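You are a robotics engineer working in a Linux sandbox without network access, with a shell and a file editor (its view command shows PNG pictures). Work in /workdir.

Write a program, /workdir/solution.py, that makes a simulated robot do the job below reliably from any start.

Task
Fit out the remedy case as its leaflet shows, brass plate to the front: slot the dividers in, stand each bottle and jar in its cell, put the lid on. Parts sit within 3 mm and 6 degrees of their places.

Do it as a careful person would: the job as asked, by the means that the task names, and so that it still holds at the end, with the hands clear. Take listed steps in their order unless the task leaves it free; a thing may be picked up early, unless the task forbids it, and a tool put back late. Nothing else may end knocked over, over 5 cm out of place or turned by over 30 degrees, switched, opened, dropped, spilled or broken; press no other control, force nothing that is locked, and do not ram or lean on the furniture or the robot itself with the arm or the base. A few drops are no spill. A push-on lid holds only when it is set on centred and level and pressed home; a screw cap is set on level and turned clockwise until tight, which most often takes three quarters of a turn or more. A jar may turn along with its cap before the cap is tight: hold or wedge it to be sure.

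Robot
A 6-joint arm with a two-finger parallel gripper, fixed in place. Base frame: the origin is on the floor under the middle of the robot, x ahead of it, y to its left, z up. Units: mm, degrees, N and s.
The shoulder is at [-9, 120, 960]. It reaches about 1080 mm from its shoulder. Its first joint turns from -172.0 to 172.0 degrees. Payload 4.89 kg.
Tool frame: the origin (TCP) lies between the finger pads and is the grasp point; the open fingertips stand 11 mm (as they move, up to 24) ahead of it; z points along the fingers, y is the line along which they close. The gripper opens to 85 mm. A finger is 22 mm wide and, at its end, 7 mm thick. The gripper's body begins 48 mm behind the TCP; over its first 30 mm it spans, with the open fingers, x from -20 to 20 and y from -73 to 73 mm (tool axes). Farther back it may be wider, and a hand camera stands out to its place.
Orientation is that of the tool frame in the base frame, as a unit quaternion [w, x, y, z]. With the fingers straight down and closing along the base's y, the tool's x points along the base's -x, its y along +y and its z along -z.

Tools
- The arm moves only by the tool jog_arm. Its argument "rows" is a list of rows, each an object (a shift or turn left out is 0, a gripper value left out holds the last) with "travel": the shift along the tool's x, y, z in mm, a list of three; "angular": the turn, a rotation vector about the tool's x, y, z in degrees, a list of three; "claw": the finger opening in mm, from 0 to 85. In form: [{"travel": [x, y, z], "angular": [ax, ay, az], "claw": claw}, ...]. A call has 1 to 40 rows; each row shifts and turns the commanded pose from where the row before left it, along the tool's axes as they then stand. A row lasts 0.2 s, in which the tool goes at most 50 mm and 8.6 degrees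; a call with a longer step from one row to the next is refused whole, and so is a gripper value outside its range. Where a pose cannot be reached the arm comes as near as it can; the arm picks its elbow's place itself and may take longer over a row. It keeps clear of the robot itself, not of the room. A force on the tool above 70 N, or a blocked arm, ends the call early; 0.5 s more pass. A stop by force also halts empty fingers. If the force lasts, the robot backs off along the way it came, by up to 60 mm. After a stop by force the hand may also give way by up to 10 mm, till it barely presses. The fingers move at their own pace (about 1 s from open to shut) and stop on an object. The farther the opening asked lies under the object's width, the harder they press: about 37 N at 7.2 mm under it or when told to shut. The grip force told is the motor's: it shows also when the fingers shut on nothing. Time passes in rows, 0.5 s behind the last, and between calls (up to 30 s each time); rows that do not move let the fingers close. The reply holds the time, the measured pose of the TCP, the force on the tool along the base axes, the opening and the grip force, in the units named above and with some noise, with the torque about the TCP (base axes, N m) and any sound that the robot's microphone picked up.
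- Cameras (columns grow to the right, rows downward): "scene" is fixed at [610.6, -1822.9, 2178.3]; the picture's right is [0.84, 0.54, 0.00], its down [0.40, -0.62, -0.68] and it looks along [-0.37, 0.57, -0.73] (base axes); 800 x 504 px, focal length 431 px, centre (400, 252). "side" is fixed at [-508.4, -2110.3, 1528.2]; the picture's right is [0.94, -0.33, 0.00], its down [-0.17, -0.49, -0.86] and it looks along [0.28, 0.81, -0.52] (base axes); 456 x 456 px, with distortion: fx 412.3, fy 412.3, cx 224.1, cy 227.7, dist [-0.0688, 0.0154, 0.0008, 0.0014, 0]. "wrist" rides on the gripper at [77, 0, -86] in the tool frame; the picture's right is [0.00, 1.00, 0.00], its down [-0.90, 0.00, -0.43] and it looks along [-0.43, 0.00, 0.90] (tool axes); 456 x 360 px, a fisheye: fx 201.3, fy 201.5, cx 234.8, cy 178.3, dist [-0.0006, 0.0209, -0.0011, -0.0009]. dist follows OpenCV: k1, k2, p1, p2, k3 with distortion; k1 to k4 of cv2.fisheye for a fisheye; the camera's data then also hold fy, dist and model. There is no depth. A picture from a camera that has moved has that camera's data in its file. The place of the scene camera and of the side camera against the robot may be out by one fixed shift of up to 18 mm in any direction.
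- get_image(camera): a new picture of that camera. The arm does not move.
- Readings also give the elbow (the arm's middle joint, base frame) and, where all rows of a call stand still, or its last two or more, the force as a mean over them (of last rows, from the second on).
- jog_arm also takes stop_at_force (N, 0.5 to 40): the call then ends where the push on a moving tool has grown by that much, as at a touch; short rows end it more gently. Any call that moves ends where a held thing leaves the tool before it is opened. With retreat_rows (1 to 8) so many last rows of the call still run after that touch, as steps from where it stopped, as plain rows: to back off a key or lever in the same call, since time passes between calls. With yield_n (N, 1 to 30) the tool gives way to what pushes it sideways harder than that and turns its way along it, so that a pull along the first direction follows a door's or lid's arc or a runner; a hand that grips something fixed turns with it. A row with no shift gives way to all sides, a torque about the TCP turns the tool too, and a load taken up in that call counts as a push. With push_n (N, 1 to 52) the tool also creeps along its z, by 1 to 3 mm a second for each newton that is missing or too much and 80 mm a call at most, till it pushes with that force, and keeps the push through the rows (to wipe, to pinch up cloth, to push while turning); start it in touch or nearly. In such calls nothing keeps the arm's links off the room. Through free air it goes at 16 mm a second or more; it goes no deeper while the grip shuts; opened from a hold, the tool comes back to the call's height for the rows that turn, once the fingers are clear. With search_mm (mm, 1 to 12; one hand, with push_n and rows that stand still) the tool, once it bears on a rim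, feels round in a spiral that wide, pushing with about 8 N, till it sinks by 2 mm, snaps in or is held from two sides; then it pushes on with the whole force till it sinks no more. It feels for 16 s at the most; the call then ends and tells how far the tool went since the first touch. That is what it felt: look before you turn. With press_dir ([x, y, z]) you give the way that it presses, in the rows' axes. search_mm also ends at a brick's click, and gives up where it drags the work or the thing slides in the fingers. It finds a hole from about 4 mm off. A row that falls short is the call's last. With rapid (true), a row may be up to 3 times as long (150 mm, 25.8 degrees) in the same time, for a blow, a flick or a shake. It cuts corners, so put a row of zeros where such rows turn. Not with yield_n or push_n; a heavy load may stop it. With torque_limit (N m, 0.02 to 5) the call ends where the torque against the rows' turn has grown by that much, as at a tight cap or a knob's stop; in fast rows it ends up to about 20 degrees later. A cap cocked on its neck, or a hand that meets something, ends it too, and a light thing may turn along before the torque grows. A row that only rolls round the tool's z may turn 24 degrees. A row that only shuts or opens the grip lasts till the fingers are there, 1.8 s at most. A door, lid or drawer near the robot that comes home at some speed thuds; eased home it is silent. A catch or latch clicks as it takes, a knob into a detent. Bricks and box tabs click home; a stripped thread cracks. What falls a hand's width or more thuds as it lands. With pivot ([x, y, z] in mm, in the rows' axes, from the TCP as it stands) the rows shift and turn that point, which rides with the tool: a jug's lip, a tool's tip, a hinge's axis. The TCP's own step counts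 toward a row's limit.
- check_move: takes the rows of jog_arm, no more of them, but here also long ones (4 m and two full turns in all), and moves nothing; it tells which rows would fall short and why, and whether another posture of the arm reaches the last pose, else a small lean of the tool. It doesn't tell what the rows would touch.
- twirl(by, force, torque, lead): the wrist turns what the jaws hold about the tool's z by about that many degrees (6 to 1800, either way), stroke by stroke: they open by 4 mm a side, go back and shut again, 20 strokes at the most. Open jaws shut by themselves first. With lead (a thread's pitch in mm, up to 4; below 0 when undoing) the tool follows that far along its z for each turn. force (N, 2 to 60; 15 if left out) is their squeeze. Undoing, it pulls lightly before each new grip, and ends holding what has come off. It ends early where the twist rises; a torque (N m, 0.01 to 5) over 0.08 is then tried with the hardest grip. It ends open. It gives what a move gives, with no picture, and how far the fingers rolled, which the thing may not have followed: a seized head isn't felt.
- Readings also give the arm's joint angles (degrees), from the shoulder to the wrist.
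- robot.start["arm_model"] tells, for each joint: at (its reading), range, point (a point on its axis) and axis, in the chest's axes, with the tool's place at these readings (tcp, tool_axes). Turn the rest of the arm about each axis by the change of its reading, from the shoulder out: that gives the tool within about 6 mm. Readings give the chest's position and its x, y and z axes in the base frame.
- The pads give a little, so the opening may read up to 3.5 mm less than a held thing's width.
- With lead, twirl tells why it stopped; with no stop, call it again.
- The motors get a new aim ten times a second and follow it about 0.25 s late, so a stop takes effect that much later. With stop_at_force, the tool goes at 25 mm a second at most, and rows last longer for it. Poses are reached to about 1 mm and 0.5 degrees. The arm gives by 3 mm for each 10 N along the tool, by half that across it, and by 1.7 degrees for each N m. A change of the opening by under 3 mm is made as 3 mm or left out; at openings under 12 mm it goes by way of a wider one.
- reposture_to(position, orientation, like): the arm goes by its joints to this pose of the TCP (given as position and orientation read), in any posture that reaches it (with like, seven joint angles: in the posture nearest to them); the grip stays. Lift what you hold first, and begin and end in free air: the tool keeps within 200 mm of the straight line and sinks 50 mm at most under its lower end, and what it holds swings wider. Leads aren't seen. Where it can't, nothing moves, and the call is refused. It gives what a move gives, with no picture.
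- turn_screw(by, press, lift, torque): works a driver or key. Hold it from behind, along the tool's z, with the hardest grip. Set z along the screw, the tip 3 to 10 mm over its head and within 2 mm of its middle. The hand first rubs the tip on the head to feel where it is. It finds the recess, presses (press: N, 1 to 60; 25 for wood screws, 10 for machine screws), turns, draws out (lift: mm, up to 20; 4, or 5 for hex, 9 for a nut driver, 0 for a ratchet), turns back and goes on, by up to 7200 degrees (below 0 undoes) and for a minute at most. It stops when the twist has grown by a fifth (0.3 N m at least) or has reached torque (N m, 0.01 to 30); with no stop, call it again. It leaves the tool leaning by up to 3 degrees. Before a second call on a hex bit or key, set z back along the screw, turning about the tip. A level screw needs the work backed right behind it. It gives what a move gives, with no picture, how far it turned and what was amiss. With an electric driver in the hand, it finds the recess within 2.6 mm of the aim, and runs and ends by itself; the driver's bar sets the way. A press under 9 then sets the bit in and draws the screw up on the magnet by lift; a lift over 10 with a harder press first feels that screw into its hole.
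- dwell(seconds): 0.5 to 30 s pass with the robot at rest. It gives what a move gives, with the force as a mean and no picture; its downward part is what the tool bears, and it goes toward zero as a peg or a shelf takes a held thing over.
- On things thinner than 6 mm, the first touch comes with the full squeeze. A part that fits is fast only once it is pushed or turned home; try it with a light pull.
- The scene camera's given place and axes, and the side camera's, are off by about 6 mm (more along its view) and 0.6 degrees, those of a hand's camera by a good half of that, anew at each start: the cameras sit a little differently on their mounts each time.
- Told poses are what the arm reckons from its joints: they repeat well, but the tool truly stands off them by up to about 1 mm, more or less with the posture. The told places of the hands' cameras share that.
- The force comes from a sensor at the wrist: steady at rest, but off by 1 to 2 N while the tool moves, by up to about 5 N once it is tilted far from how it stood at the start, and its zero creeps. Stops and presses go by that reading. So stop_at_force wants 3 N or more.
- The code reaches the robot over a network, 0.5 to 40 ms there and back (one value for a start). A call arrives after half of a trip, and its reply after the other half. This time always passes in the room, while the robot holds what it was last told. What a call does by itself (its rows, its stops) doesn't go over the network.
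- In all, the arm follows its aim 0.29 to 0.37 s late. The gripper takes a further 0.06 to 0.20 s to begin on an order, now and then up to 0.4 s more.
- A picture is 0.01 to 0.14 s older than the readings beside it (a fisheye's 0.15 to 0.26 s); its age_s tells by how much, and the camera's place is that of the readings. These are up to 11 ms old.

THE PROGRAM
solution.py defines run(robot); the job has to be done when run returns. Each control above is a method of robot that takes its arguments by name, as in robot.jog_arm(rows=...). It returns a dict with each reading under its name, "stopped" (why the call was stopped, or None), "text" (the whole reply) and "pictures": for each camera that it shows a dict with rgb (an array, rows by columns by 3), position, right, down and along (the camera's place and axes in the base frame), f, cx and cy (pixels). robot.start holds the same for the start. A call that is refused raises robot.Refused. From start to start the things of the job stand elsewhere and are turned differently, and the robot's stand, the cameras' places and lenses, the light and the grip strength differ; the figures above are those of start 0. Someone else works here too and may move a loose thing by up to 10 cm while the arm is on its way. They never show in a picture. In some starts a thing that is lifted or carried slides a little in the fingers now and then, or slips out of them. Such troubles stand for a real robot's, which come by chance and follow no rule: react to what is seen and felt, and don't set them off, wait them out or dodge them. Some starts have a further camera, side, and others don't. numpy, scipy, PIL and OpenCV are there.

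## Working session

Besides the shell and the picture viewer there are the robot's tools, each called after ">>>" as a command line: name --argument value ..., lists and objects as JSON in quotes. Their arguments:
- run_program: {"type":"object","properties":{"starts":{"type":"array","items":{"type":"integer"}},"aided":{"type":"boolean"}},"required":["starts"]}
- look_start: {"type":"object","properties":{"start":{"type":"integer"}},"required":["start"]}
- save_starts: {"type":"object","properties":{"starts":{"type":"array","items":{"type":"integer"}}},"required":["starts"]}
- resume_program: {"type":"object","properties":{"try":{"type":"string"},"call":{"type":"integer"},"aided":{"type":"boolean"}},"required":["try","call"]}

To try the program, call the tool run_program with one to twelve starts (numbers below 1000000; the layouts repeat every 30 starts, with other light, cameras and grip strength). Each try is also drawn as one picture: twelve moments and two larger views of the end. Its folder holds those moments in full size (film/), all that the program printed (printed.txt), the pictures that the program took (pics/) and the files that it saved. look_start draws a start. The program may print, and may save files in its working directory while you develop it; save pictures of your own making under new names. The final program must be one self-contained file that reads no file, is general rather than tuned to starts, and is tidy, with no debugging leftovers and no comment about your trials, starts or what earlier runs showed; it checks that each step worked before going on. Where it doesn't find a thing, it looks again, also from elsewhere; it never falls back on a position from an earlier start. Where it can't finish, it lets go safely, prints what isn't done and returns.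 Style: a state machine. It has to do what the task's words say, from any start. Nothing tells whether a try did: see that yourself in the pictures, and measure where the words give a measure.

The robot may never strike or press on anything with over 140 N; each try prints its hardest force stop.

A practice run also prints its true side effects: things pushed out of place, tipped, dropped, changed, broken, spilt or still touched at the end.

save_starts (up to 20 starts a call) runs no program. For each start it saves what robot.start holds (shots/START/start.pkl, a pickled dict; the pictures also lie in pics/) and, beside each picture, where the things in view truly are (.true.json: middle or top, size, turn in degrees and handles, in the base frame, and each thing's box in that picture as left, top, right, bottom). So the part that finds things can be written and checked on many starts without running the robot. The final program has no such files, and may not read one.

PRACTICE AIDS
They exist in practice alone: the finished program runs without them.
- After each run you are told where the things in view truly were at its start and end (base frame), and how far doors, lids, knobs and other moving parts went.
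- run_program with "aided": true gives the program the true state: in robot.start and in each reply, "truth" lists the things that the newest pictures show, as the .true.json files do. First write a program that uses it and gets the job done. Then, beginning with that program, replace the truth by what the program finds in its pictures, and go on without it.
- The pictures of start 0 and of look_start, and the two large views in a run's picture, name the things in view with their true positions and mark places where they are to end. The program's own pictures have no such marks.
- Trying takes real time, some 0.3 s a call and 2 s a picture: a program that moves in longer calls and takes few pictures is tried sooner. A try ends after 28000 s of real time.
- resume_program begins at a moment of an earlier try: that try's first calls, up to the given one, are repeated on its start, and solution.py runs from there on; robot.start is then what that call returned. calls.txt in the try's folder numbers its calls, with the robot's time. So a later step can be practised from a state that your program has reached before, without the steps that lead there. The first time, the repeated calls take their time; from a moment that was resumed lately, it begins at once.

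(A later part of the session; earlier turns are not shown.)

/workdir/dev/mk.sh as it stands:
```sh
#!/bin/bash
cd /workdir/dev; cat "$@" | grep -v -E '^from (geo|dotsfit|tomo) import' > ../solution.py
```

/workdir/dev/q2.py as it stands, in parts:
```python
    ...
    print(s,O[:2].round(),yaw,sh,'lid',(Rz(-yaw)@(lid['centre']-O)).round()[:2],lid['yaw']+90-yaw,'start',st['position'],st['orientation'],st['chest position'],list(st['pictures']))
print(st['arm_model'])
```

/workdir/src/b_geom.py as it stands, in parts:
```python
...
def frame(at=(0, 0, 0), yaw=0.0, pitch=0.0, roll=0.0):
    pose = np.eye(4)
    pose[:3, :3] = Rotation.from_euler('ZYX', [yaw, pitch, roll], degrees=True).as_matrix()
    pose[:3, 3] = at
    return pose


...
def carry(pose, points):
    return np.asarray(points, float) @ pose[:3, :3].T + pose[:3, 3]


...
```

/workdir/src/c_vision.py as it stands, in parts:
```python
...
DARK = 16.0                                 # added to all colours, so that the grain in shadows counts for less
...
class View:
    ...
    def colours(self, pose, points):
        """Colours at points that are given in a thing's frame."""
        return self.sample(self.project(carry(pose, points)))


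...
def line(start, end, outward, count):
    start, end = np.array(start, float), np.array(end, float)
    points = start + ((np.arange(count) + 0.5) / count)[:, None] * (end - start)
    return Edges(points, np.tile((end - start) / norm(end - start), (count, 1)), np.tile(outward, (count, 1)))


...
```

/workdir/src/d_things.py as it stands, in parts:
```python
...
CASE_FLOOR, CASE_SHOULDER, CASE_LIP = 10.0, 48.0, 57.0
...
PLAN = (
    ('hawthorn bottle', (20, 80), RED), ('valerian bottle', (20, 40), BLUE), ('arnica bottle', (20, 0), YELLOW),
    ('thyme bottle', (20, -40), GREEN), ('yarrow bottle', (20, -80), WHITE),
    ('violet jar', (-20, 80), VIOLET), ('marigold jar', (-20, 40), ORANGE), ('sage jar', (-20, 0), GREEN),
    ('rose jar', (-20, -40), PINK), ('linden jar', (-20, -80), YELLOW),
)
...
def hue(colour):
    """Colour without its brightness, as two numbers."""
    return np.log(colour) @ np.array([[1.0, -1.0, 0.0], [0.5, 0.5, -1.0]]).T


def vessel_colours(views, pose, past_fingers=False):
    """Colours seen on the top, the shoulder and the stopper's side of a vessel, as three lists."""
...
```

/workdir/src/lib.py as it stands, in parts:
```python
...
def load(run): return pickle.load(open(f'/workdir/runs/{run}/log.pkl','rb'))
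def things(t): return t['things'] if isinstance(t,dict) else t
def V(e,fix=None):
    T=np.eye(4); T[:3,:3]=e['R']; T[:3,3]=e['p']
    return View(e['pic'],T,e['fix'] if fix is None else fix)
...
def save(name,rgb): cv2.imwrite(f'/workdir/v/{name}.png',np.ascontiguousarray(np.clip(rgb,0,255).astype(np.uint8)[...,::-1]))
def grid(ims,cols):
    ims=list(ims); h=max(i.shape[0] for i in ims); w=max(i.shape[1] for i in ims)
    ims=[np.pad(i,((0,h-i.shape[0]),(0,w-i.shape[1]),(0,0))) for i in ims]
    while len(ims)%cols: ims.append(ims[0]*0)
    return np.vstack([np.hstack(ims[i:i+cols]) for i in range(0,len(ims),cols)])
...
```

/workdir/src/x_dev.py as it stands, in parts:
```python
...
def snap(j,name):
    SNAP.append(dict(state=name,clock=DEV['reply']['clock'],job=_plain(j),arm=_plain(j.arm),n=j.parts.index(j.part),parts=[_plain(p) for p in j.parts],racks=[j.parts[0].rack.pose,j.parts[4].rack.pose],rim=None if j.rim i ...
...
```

View /workdir/v/a.png

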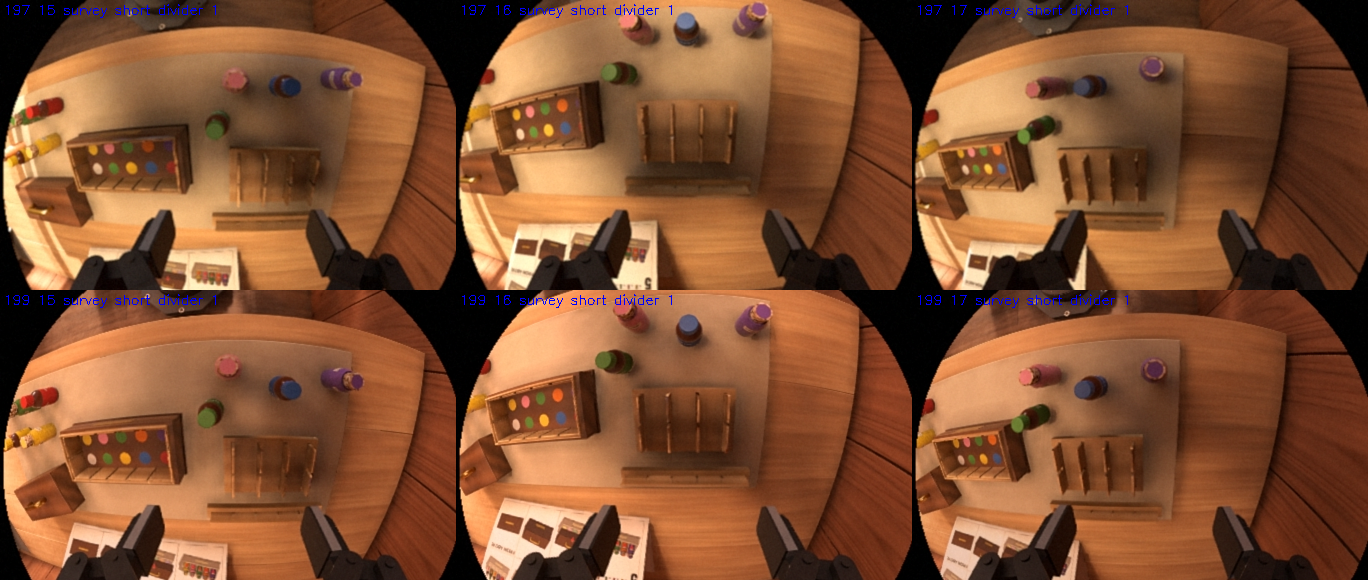

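```bash
cd /workdir/src; cat > t_wb0.py <<'EOF'
exec(open('lib.py').read())
seen={}; 
for f in sorted(glob.glob('/workdir/runs/0[123]*/log.pkl')):
    run=f.split('/')[3]
    if int(run[:3])>=16: seen[run.split('start')[1]]=run
out=[]
for s,run in seen.items():
    L=load(run)
    if not L[0]['tag'].startswith('find_case') or not L[0]['truth']: continue
    n=[i for i,e in enumerate(L) if not e['tag'].startswith(('find_case','survey'))][0]
    T={t['name']:t for e in L[:n] for t in things(e['truth'])}
    loc=[e for e in L if e['tag'].startswith('locate')]
    pickle.dump(dict(run=run,L=L[:n],T=T,loc=loc,case=L[n]['case'],fix=L[n]['fix']),open(f'/workdir/dev/sv_{s}.pkl','wb')); out.append((s,n))
print(len(out),out)
EOF
python t_wb0.py; cat > t_wb1.py <<'EOF'
exec(open('lib.py').read())
R=[]
for f in sorted(glob.glob('/workdir/dev/sv_*.pkl')):
    d=pickle.load(open(f,'rb')); L=d['L']; case=d['case']
    if len(L)!=24: continue
    cal=[V(e,d['fix']) for e in L[1:7]]
    dots=np.median([hue(v.colours(case,[(*c,CASE_FLOOR) for _,c,_ in PLAN])) for v in cal],0)
    mat=np.vstack([v.colours(case,[(x,y,0) for x in (-130,-100,100,130) for y in (-80,-40,0,40,80)]) for v in cal[:1]+cal[3:4]+cal[5:]]); 
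    tops=[]
    for name,c,col in PLAN:
        t=[t for k,t in d['T'].items() if name.split()[0] in k][0]; P=frame((*t['centre'][:2],case[2,3]))
        vs=[V(e) for e in (L[12:15] if (inv(case)@P)[1,3]<0 else L[15:18])]; cs=vessel_colours(vs,P)
        tops.append([np.median(hue(c),0) if len(c) and np.median(c.max(1))<250 else [np.nan]*2 for c in cs])
    R.append((f,dots,np.median(hue(mat),0),np.array(tops),np.median(mat.max(1))))
pickle.dump(R,open('/workdir/dev/wb.pkl','wb'))
D=np.array([r[1] for r in R]); M=np.array([r[2] for r in R]); T=np.array([r[3] for r in R])
nom=hue(np.array([c for *_,c in PLAN])+DARK)
print(len(R)); print('nominal',nom.T); print('dots mean',D.mean(0).T); print('tops mean',np.nanmean(T[:,:,0],0).T); print('tops sd',np.nanstd(T[:,:,0],0).T)
for name,c in (('dots mean',(D-nom).mean(1)),('dots median',np.median(D-D.mean(0),1)),('mat',M),('white dot',D[:,4])):
    print(name,c.mean(0),c.std(0),[np.nanmean(np.nanstd(T[:,:,k]-c[:,None],0),0) for k in range(3)])
print('own dot',np.nanmean(np.nanstd(T[:,:,0]-D,0),0), 'none',[np.nanmean(np.nanstd(T[:,:,k],0),0) for k in range(3)])
for r in R:
    if '_19' in r[0] or '157' in r[0]: print(r[0],(r[1]-nom).mean(0),r[2],np.nanmean(r[3][:,0]-nom,0),r[4])
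EOF
python t_wb1.py
```

```text
60 [('34', 9), ('60', 9), ('61', 9), ('62', 9), ('64', 9), ('65', 9), ('66', 9), ('67', 9), ('69', 9), ('73', 9), ('76', 9), ('79', 9), ('100', 24), ('101', 24), ('102', 24), ('104', 24), ('105', 24), ('90', 24), ('91', 24), ('92', 24), ('93', 24), ('95', 24), ('97', 24), ('98', 24), ('103', 24), ('106', 24), ('94', 24), ('99', 24), ('108', 24), ('109', 24), ('96', 24), ('107', 24), ('150', 24), ('151', 24), ('152', 24), ('153', 24), ('154', 24), ('155', 24), ('156', 24), ('157', 24), ('158', 24), ('159', 24), ('160', 24), ('161', 24), ('162', 24), ('163', 24), ('164', 24), ('165', 24), ('166', 24), ('168', 24), ('182', 24), ('183', 24), ('184', 24), ('186', 24), ('188', 24), ('189', 24), ('193', 24), ('194', 24), ('197', 24), ('199', 24)]
48
nominal [[ 0.89 -0.23  0.28 -0.27  0.13  0.41  0.69 -0.27  0.49  0.28]
 [ 0.56 -0.46  1.26  0.46  0.19 -0.28  1.22  0.46  0.19  1.26]]
dots mean [[ 0.89 -0.14  0.3  -0.2   0.16  0.38  0.61 -0.16  0.52  0.3 ]
 [ 0.62 -0.35  1.17  0.53  0.25 -0.13  0.95  0.48  0.29  1.06]]
tops mean [[ 0.85 -0.14  0.21 -0.2   0.08  0.43  0.64 -0.23  0.54  0.14]
 [ 0.57 -0.37  1.02  0.5   0.14 -0.23  1.15  0.51  0.23  0.84]]
tops sd [[0.1  0.06 0.06 0.07 0.05 0.06 0.09 0.05 0.06 0.09]
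 [0.07 0.09 0.17 0.07 0.04 0.07 0.16 0.07 0.07 0.27]]
dots mean [0.03 0.  ] [0.04 0.07] [array([0.06, 0.09]), array([0.05, 0.07]), array([0.06, 0.08])]
dots median [0. 0.] [0.04 0.07] [array([0.06, 0.09]), array([0.05, 0.07]), array([0.06, 0.08])]
mat [0.19 0.35] [0.05 0.06] [array([0.07, 0.09]), array([0.06, 0.08]), array([0.06, 0.08])]
white dot [0.16 0.25] [0.05 0.07] [array([0.07, 0.1 ]), array([0.05, 0.08]), array([0.06, 0.09])]
own dot [0.06 0.09] none [array([0.07, 0.11]), array([0.05, 0.08]), array([0.06, 0.08])]
/workdir/dev/sv_157.pkl [-0.11 -0.  ] [0.   0.15] [0.17 0.17] 270.47385
/workdir/dev/sv_193.pkl [0.07 0.07] [0.23 0.39] [-0.02 -0.02] 202.19632
/workdir/dev/sv_194.pkl [0.07 0.1 ] [0.24 0.4 ] [0.12 0.14] 267.1607
/workdir/dev/sv_197.pkl [0.09 0.13] [0.26 0.5 ] [0.13 0.18] 240.82855
/workdir/dev/sv_199.pkl [0.19 0.16] [0.35 0.51] [0.21 0.23] 239.20128
```

```bash
cd /workdir/src; python - <<'EOF'
exec(open('lib.py').read())
S=pickle.load(open('/workdir/runs/030_start199/snap.pkl','rb'))
for s in S:
    if s['state']=='start_over': T=inv(s['job']['case'])@s['arm']['pose']; print(T[:3,3],T[:3,2],T[:3,0])
for f in sorted(glob.glob('/workdir/dev/sv_*.pkl')):
    d=pickle.load(open(f,'rb')); n=int(f.split('_')[1][:-4])
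    if 90<=n<110:
        print(n%30,' | '.join('%s %s %s'%(k[-14:],np.rint(carry(inv(d['case']),t['centre'])).astype(int),np.rint(t['size']).astype(int) if 'size' in t else '') for k,t in d['T'].items() if not any(w in k for w in('divider','bottle','jar','case lid','board','rack')) and k!='remedy case'))
EOF
```

```text
[-63.31 443.84 157.49] [ 0.18 -0.34 -0.92] [-0.87 -0.49  0.01]
[-64.17 458.12 156.49] [ 0.15 -0.33 -0.93] [-0.87 -0.5   0.04]
[-67.3  455.16 158.89] [ 0.18 -0.34 -0.93] [-0.87 -0.5   0.01]
[-65.51 441.04 161.09] [ 0.18 -0.34 -0.92] [-0.87 -0.49  0.01]
[-66.37 454.05 157.49] [ 0.18 -0.34 -0.92] [-0.87 -0.5   0.02]
10 
11 
12 
13 
14 
15 
16 
17 
18 
19 
0 
1 
2 
3 
4 
5 
6 
7 
8 
9 
```

```bash
cd /workdir/src; python - <<'EOF'
exec(open('lib.py').read())
ims=[]
for n in range(90,110):
    d=pickle.load(open(f'/workdir/dev/sv_{n}.pkl','rb')); im=cv2.resize(d['L'][0]['pic']['rgb'][:280],None,fx=.75,fy=.75,interpolation=cv2.INTER_AREA); cv2.putText(im,str(n%30),(3,14),0,0.5,(255,255,0),1); ims.append(im)
save('a',grid(ims,5))
EOF
ls ../runs/030_start199/film | head -20
```

```text
00_0s.png
01_48s.png
02_97s.png
03_153s.png
04_245s.png
05_379s.png
06_643s.png
07_795s.png
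08_987s.png
09_1243s.png
10_1549s.png
11_1882s.png
```

View /workdir/v/a.png

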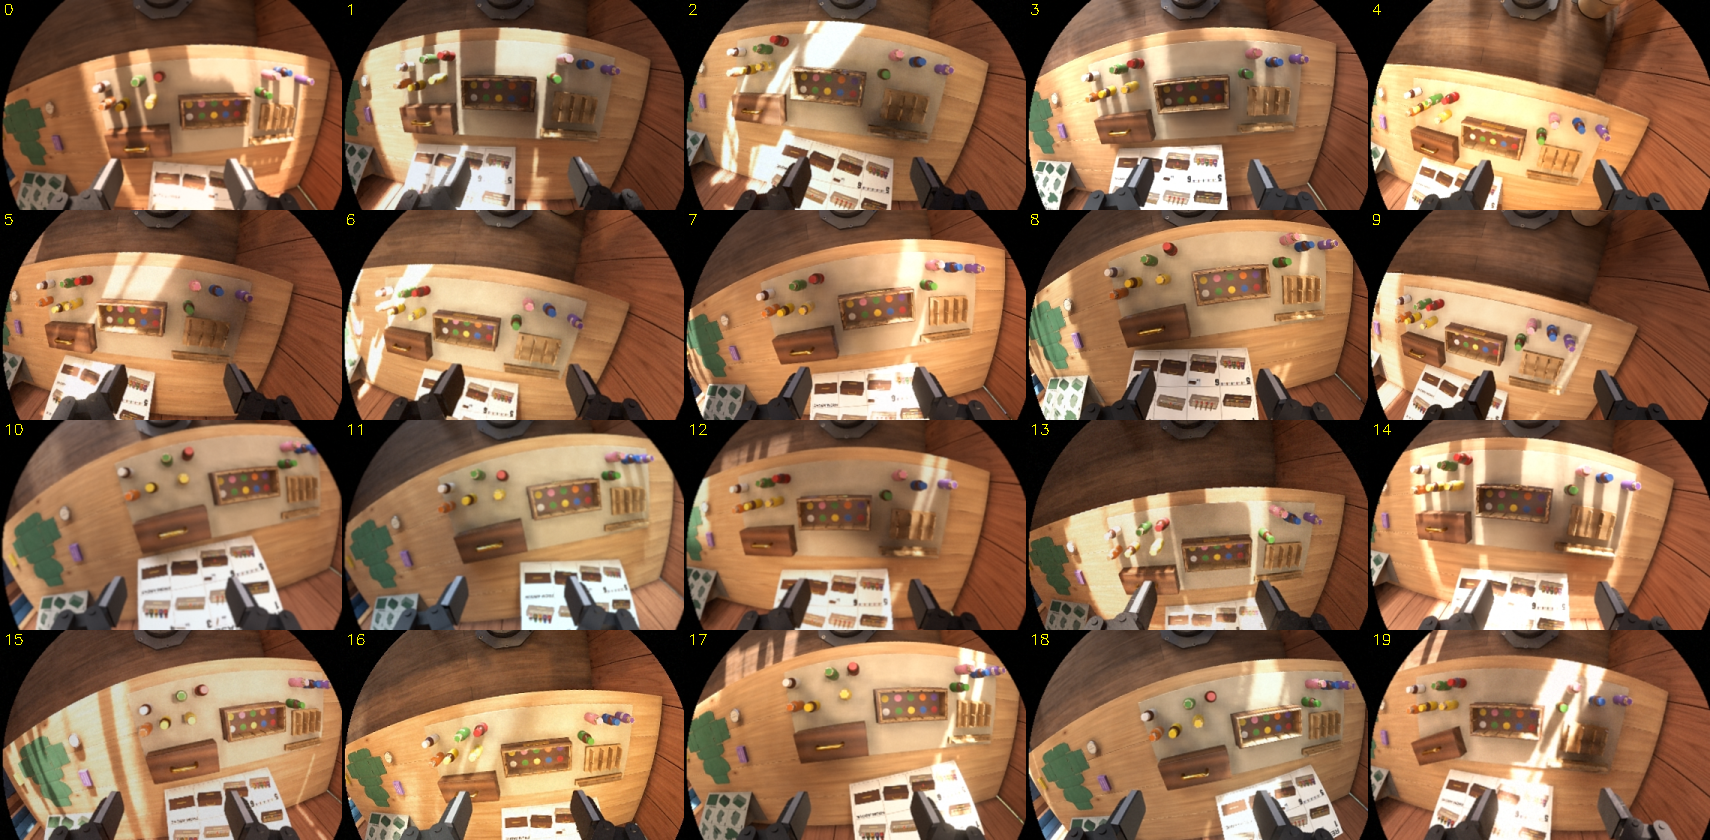

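View /workdir/runs/030_start199/film.png

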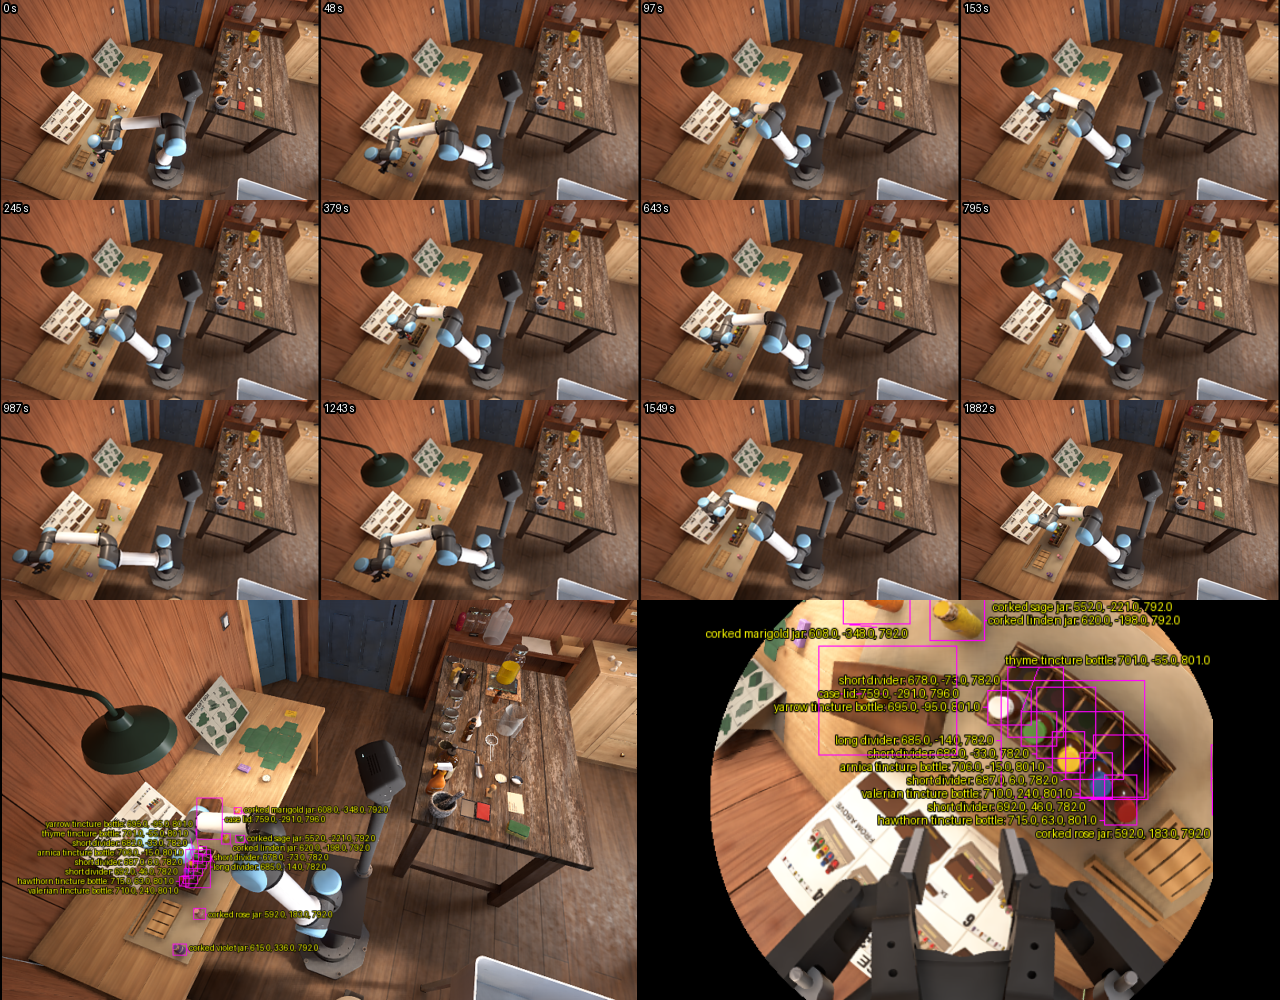

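```bash
cd /workdir/src; python - <<'EOF'
exec(open('lib.py').read())
s=pickle.load(open('/workdir/shots/0/start.pkl','rb')); m=s['arm_model']; print(m)
ims=[]
for n in (90,91,94,97,99,100,103,105,108,109):
    d=pickle.load(open(f'/workdir/dev/sv_{n}.pkl','rb')); v=V(d['L'][17])
    g=np.moveaxis(np.mgrid[-260:420:1.5,250:750:1.5,-12:-11][...,0],0,-1)
    im=np.clip(v.colours(d['case'],g)-16,0,255).astype(np.uint8).copy()
    for y in (400,500,600,700): cv2.line(im,(int((y-250)/1.5),0),(int((y-250)/1.5),500),(0,255,255),1)
    for x in (-200,0,200): cv2.line(im,(0,int((x+260)/1.5)),(500,int((x+260)/1.5)),(0,255,255),1)
    cv2.putText(im,str(n%30),(3,14),0,0.5,(255,255,0),1); ims.append(im)
save('a',grid(ims,5))
EOF
```

```text
{'at': [29.89, -2.52, 0.0, 104.89, 102.36, 89.99, 29.86], 'range': [[-170.0, 170.0], [-95.0, 112.0], [0.0, 0.0], [2.0, 164.0], [-66.0, 273.0], [-170.0, 170.0], [-175.0, 175.0]], 'point': [[60.0, 0.0, 0.0], [-8.8, 119.6, 0.0], [-8.8, 119.6, 0.0], [40.3, -3.2, 424.6], [372.3, 187.6, 340.6], [309.0, 297.7, 340.6], [395.7, 347.5, 240.6]], 'axis': [[0.0, 0.0, 1.0], [-0.4983, 0.867, 0.0], [0.0, 0.0, 0.0], [-0.4983, 0.867, 0.0], [0.4983, -0.867, 0.0], [-0.867, -0.4983, 0.0001], [-0.0002, 0.0002, -1.0]], 'slides': [False, False, False, False, False, False, False], 'tcp': [395.6, 347.5, 98.6], 'tool_axes': [[-1.0, -0.0006, 0.0002], [-0.0006, 1.0, 0.0002], [-0.0002, 0.0002, -1.0]]}
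```

View /workdir/v/a.png

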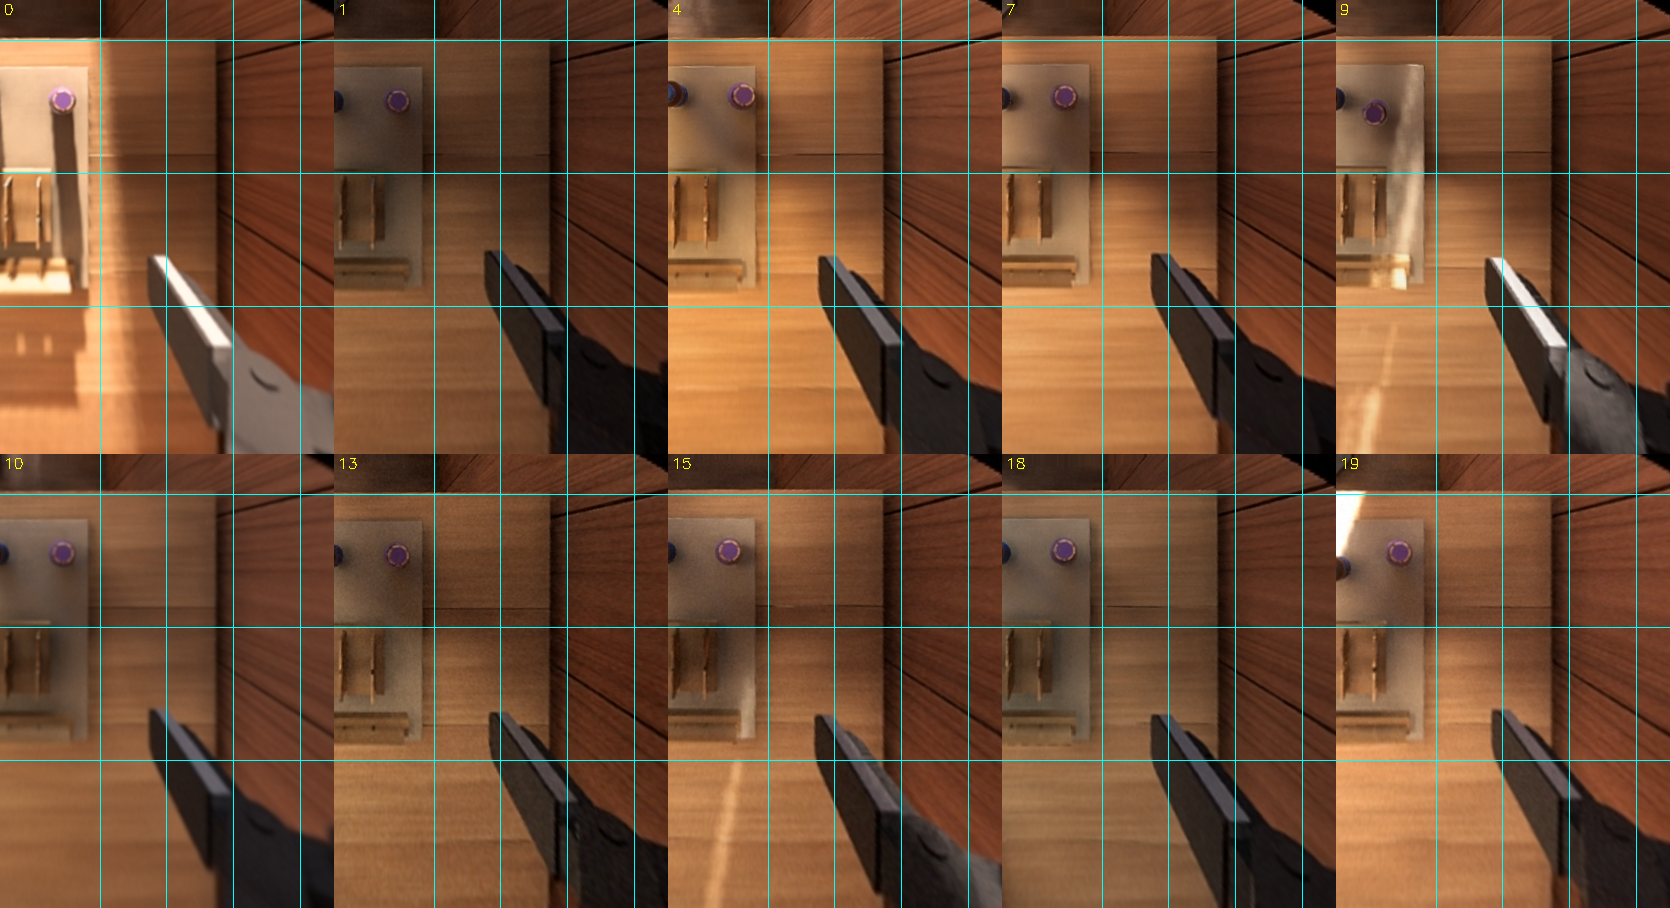

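```bash
cd /workdir/src; ls -la; wc -l [a-g]_*.py; cat mk.sh; cat ed.py
```

```text
total 424
drwxr-xr-x  2 agent agent  4096 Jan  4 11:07 .
drwxr-xr-x 13 agent agent  4096 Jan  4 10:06 ..
-rw-r--r--  1 agent agent   248 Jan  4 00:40 W.npy
-rw-r--r--  1 agent agent   749 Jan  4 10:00 a_head.py
-rw-r--r--  1 agent agent  2110 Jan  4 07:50 b_geom.py
-rw-r--r--  1 agent agent 12860 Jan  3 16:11 c_vision.py
-rw-r--r--  1 agent agent  2784 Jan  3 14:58 cals.pkl
-rw-r--r--  1 agent agent   362 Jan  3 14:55 cals.py
-rw-r--r--  1 agent agent 14347 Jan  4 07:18 d_things.py
-rw-r--r--  1 agent agent  8342 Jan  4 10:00 e_arm.py
-rw-r--r--  1 agent agent   268 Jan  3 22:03 ed.py
-rw-r--r--  1 agent agent   128 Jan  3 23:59 f2.sh
-rw-r--r--  1 agent agent 14232 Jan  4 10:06 f_parts.py
-rw-r--r--  1 agent agent 29130 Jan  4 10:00 f_stray.py
-rw-r--r--  1 agent agent 25170 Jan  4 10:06 g_job.py
-rw-r--r--  1 agent agent    62 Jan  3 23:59 hard.txt
-rw-r--r--  1 agent agent  3260 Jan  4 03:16 lib.py
-rwxr-xr-x  1 agent agent   137 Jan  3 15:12 mk.sh
-rw-r--r--  1 agent agent   191 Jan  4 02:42 more_cases.txt
-rw-r--r--  1 agent agent   740 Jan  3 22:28 rec.py
-rwxr-xr-x  1 agent agent   302 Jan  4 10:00 rl.sh
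-rw-r--r--  1 agent agent   257 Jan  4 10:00 sh.py
-rw-r--r--  1 agent agent   317 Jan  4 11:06 sh2.py
-rw-r--r--  1 agent agent  1661 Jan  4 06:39 summ.py
-rw-r--r--  1 agent agent   852 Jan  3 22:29 t_a.py
-rw-r--r--  1 agent agent   352 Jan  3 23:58 t_board.py
-rw-r--r--  1 agent agent   298 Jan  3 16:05 t_c1.py
-rw-r--r--  1 agent agent  1025 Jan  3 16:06 t_c2.py
-rw-r--r--  1 agent agent  1658 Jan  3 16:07 t_c3.py
-rw-r--r--  1 agent agent  1346 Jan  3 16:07 t_c4.py
-rw-r--r--  1 agent agent   664 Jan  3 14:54 t_cal.py
-rw-r--r--  1 agent agent   570 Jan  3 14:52 t_case.py
-rw-r--r--  1 agent agent   467 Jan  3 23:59 t_chg.py
-rw-r--r--  1 agent agent  1474 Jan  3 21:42 t_d.py
-rw-r--r--  1 agent agent  1366 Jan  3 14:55 t_dims.py
-rw-r--r--  1 agent agent  1992 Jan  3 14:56 t_dims2.py
-rw-r--r--  1 agent agent   985 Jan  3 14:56 t_dims3.py
-rw-r--r--  1 agent agent  5543 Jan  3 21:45 t_f0.py
-rw-r--r--  1 agent agent  2468 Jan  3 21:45 t_f1.py
-rw-r--r--  1 agent agent  1627 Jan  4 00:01 t_f2.py
-rw-r--r--  1 agent agent  1172 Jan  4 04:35 t_f3.py
-rw-r--r--  1 agent agent   687 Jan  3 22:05 t_f4.py
-rw-r--r--  1 agent agent  1902 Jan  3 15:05 t_h.py
-rw-r--r--  1 agent agent   520 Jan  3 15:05 t_h2.py
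-rw-r--r--  1 agent agent   684 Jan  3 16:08 t_l1.py
-rw-r--r--  1 agent agent   905 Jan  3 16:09 t_l2.py
-rw-r--r--  1 agent agent   789 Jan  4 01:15 t_leaf.py
-rw-r--r--  1 agent agent   993 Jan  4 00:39 t_learn.py
-rw-r--r--  1 agent agent  1003 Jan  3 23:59 t_list.py
-rw-r--r--  1 agent agent   606 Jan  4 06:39 t_ly.py
-rw-r--r--  1 agent agent  3665 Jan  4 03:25 t_mine.py
-rw-r--r--  1 agent agent   864 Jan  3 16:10 t_p1.py
-rw-r--r--  1 agent agent   341 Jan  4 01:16 t_ph.py
-rw-r--r--  1 agent agent   705 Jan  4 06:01 t_pl.py
-rw-r--r--  1 agent agent   796 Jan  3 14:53 t_prof.py
-rw-r--r--  1 agent agent  1067 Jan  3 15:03 t_r.py
-rw-r--r--  1 agent agent   737 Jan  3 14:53 t_scan.py
-rw-r--r--  1 agent agent   561 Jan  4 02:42 t_show.py
-rw-r--r--  1 agent agent   783 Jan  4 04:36 t_up.py
-rw-r--r--  1 agent agent   664 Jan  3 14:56 t_v1.py
-rw-r--r--  1 agent agent  1485 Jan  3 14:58 t_v2.py
-rw-r--r--  1 agent agent  1012 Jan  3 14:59 t_v3.py
-rw-r--r--  1 agent agent   579 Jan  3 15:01 t_v4.py
-rw-r--r--  1 agent agent  1739 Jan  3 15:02 t_v5.py
-rw-r--r--  1 agent agent  1448 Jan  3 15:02 t_v6.py
-rw-r--r--  1 agent agent  1807 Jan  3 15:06 t_v7.py
-rw-r--r--  1 agent agent   630 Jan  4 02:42 t_vac.py
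-rw-r--r--  1 agent agent  2642 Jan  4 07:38 t_vh.py
-rw-r--r--  1 agent agent  1961 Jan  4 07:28 t_vp.py
-rw-r--r--  1 agent agent   814 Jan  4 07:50 t_vpl.py
-rw-r--r--  1 agent agent  2415 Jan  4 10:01 t_vr.py
-rw-r--r--  1 agent agent   677 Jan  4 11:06 t_wb0.py
-rw-r--r--  1 agent agent  1684 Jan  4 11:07 t_wb1.py
-rw-r--r--  1 agent agent  6603 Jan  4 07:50 x_dev.py
-rw-r--r--  1 agent agent  1373 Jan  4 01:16 x_drop.py
-rw-r--r--  1 agent agent   370 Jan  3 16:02 x_peek.py
-rw-r--r--  1 agent agent   823 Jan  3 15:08 x_reach.py
-rw-r--r--  1 agent agent  1864 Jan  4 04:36 x_up.py
-rw-r--r--  1 agent agent  2677 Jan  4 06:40 x_vdata.py
-rw-r--r--  1 agent agent  1039 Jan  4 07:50 x_vdrop.py
    19 a_head.py
    74 b_geom.py
   247 c_vision.py
   268 d_things.py
   192 e_arm.py
   293 f_parts.py
   495 f_stray.py
   540 g_job.py
  2128 total
#!/bin/bash
cd /workdir/src; cat [a-g]_*.py "$@" > ../solution.py; python -c "import ast;ast.parse(open('/workdir/solution.py').read())"
def sub(p,*pairs):
    s=open(p).read()
    for a,b in pairs:
        assert a in s,(p,a)
        s=s.replace(a,b)
    open(p,'w').write(s)
def between(p,a,b,new):
    s=open(p).read(); i=s.index(a); j=s.index(b,i) if b else len(s); open(p,'w').write(s[:i]+new+s[j:])
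```

```bash
cd /workdir/src; cat a_*.py b_*.py
```

```text
"""Fit out the remedy case: short dividers, long divider, bottles, jars, lid.

Everything is found with the wrist camera, by matching known outlines to the edges in its pictures.
Poses are 4 x 4 matrices in the base frame; units are mm, degrees and N. A thing's own frame has its
origin in the middle of its underside, z up. The case's x points from its brass plate to its back.
"""
from contextlib import suppress
from dataclasses import dataclass
from functools import cache
from itertools import islice, product
from operator import itemgetter

import cv2
import numpy as np
from numpy.linalg import inv, norm
from scipy import ndimage
from scipy.optimize import least_squares, linear_sum_assignment
from scipy.spatial.transform import Rotation


# ---------------------------------------------------------------------------------------------- poses

X, Y, Z = np.eye(3)
first = itemgetter(0)


def frame(at=(0, 0, 0), yaw=0.0, pitch=0.0, roll=0.0):
    pose = np.eye(4)
    pose[:3, :3] = Rotation.from_euler('ZYX', [yaw, pitch, roll], degrees=True).as_matrix()
    pose[:3, 3] = at
    return pose


def nudge(step):
    """The pose for a shift and a rotation vector, given as six numbers."""
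    pose = frame(step[:3])
    pose[:3, :3] = Rotation.from_rotvec(step[3:6], degrees=True).as_matrix()
    return pose


def difference(start, end):
    """Shift and rotation vector that lead from one pose to another, in the first one's axes."""
    step = inv(start) @ end
    return np.r_[step[:3, 3], Rotation.from_matrix(step[:3, :3]).as_rotvec(degrees=True)]


def halfway(start, end):
    return start @ nudge(difference(start, end) / 2)


def carry(pose, points):
    return np.asarray(points, float) @ pose[:3, :3].T + pose[:3, 3]


def origin(pose):
    return pose[:3, 3]


def heading(pose):
    return np.degrees(np.arctan2(-pose[0, 1], pose[1, 1]))


def is_upright(pose):
    return pose[2, 2] > 0.97


def raised(pose, by):
    return frame(by * Z) @ pose


def turned(pose, rotation, pivot):
    return nudge(np.r_[pivot, rotation]) @ frame(-pivot) @ pose


def gap(one, other):
    """Level distance between two poses."""
    return norm(origin(one)[:2] - origin(other)[:2])


def hand(at, yaw=0.0, tilt=0.0, roll=0.0):
    """Tool pose with the fingers down. A positive tilt lowers the camera's side."""
    return frame(at, yaw, -tilt, roll) @ np.diag([-1.0, 1.0, -1.0, 1.0])


def block(pose, half, height):
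    """The corners of a box that stands at a pose."""
    return carry(pose, list(product((-half[0], half[0]), (-half[1], half[1]), (0, height))))


def lattice(corner, opposite, spacing):
    """Points that fill a box, at most so far apart."""
    counts = np.ceil(abs(np.subtract(opposite, corner)) / spacing - 0.25).astype(int) + 1
    return np.stack(np.meshgrid(*map(np.linspace, corner, opposite, counts)), -1).reshape(-1, 3)
```

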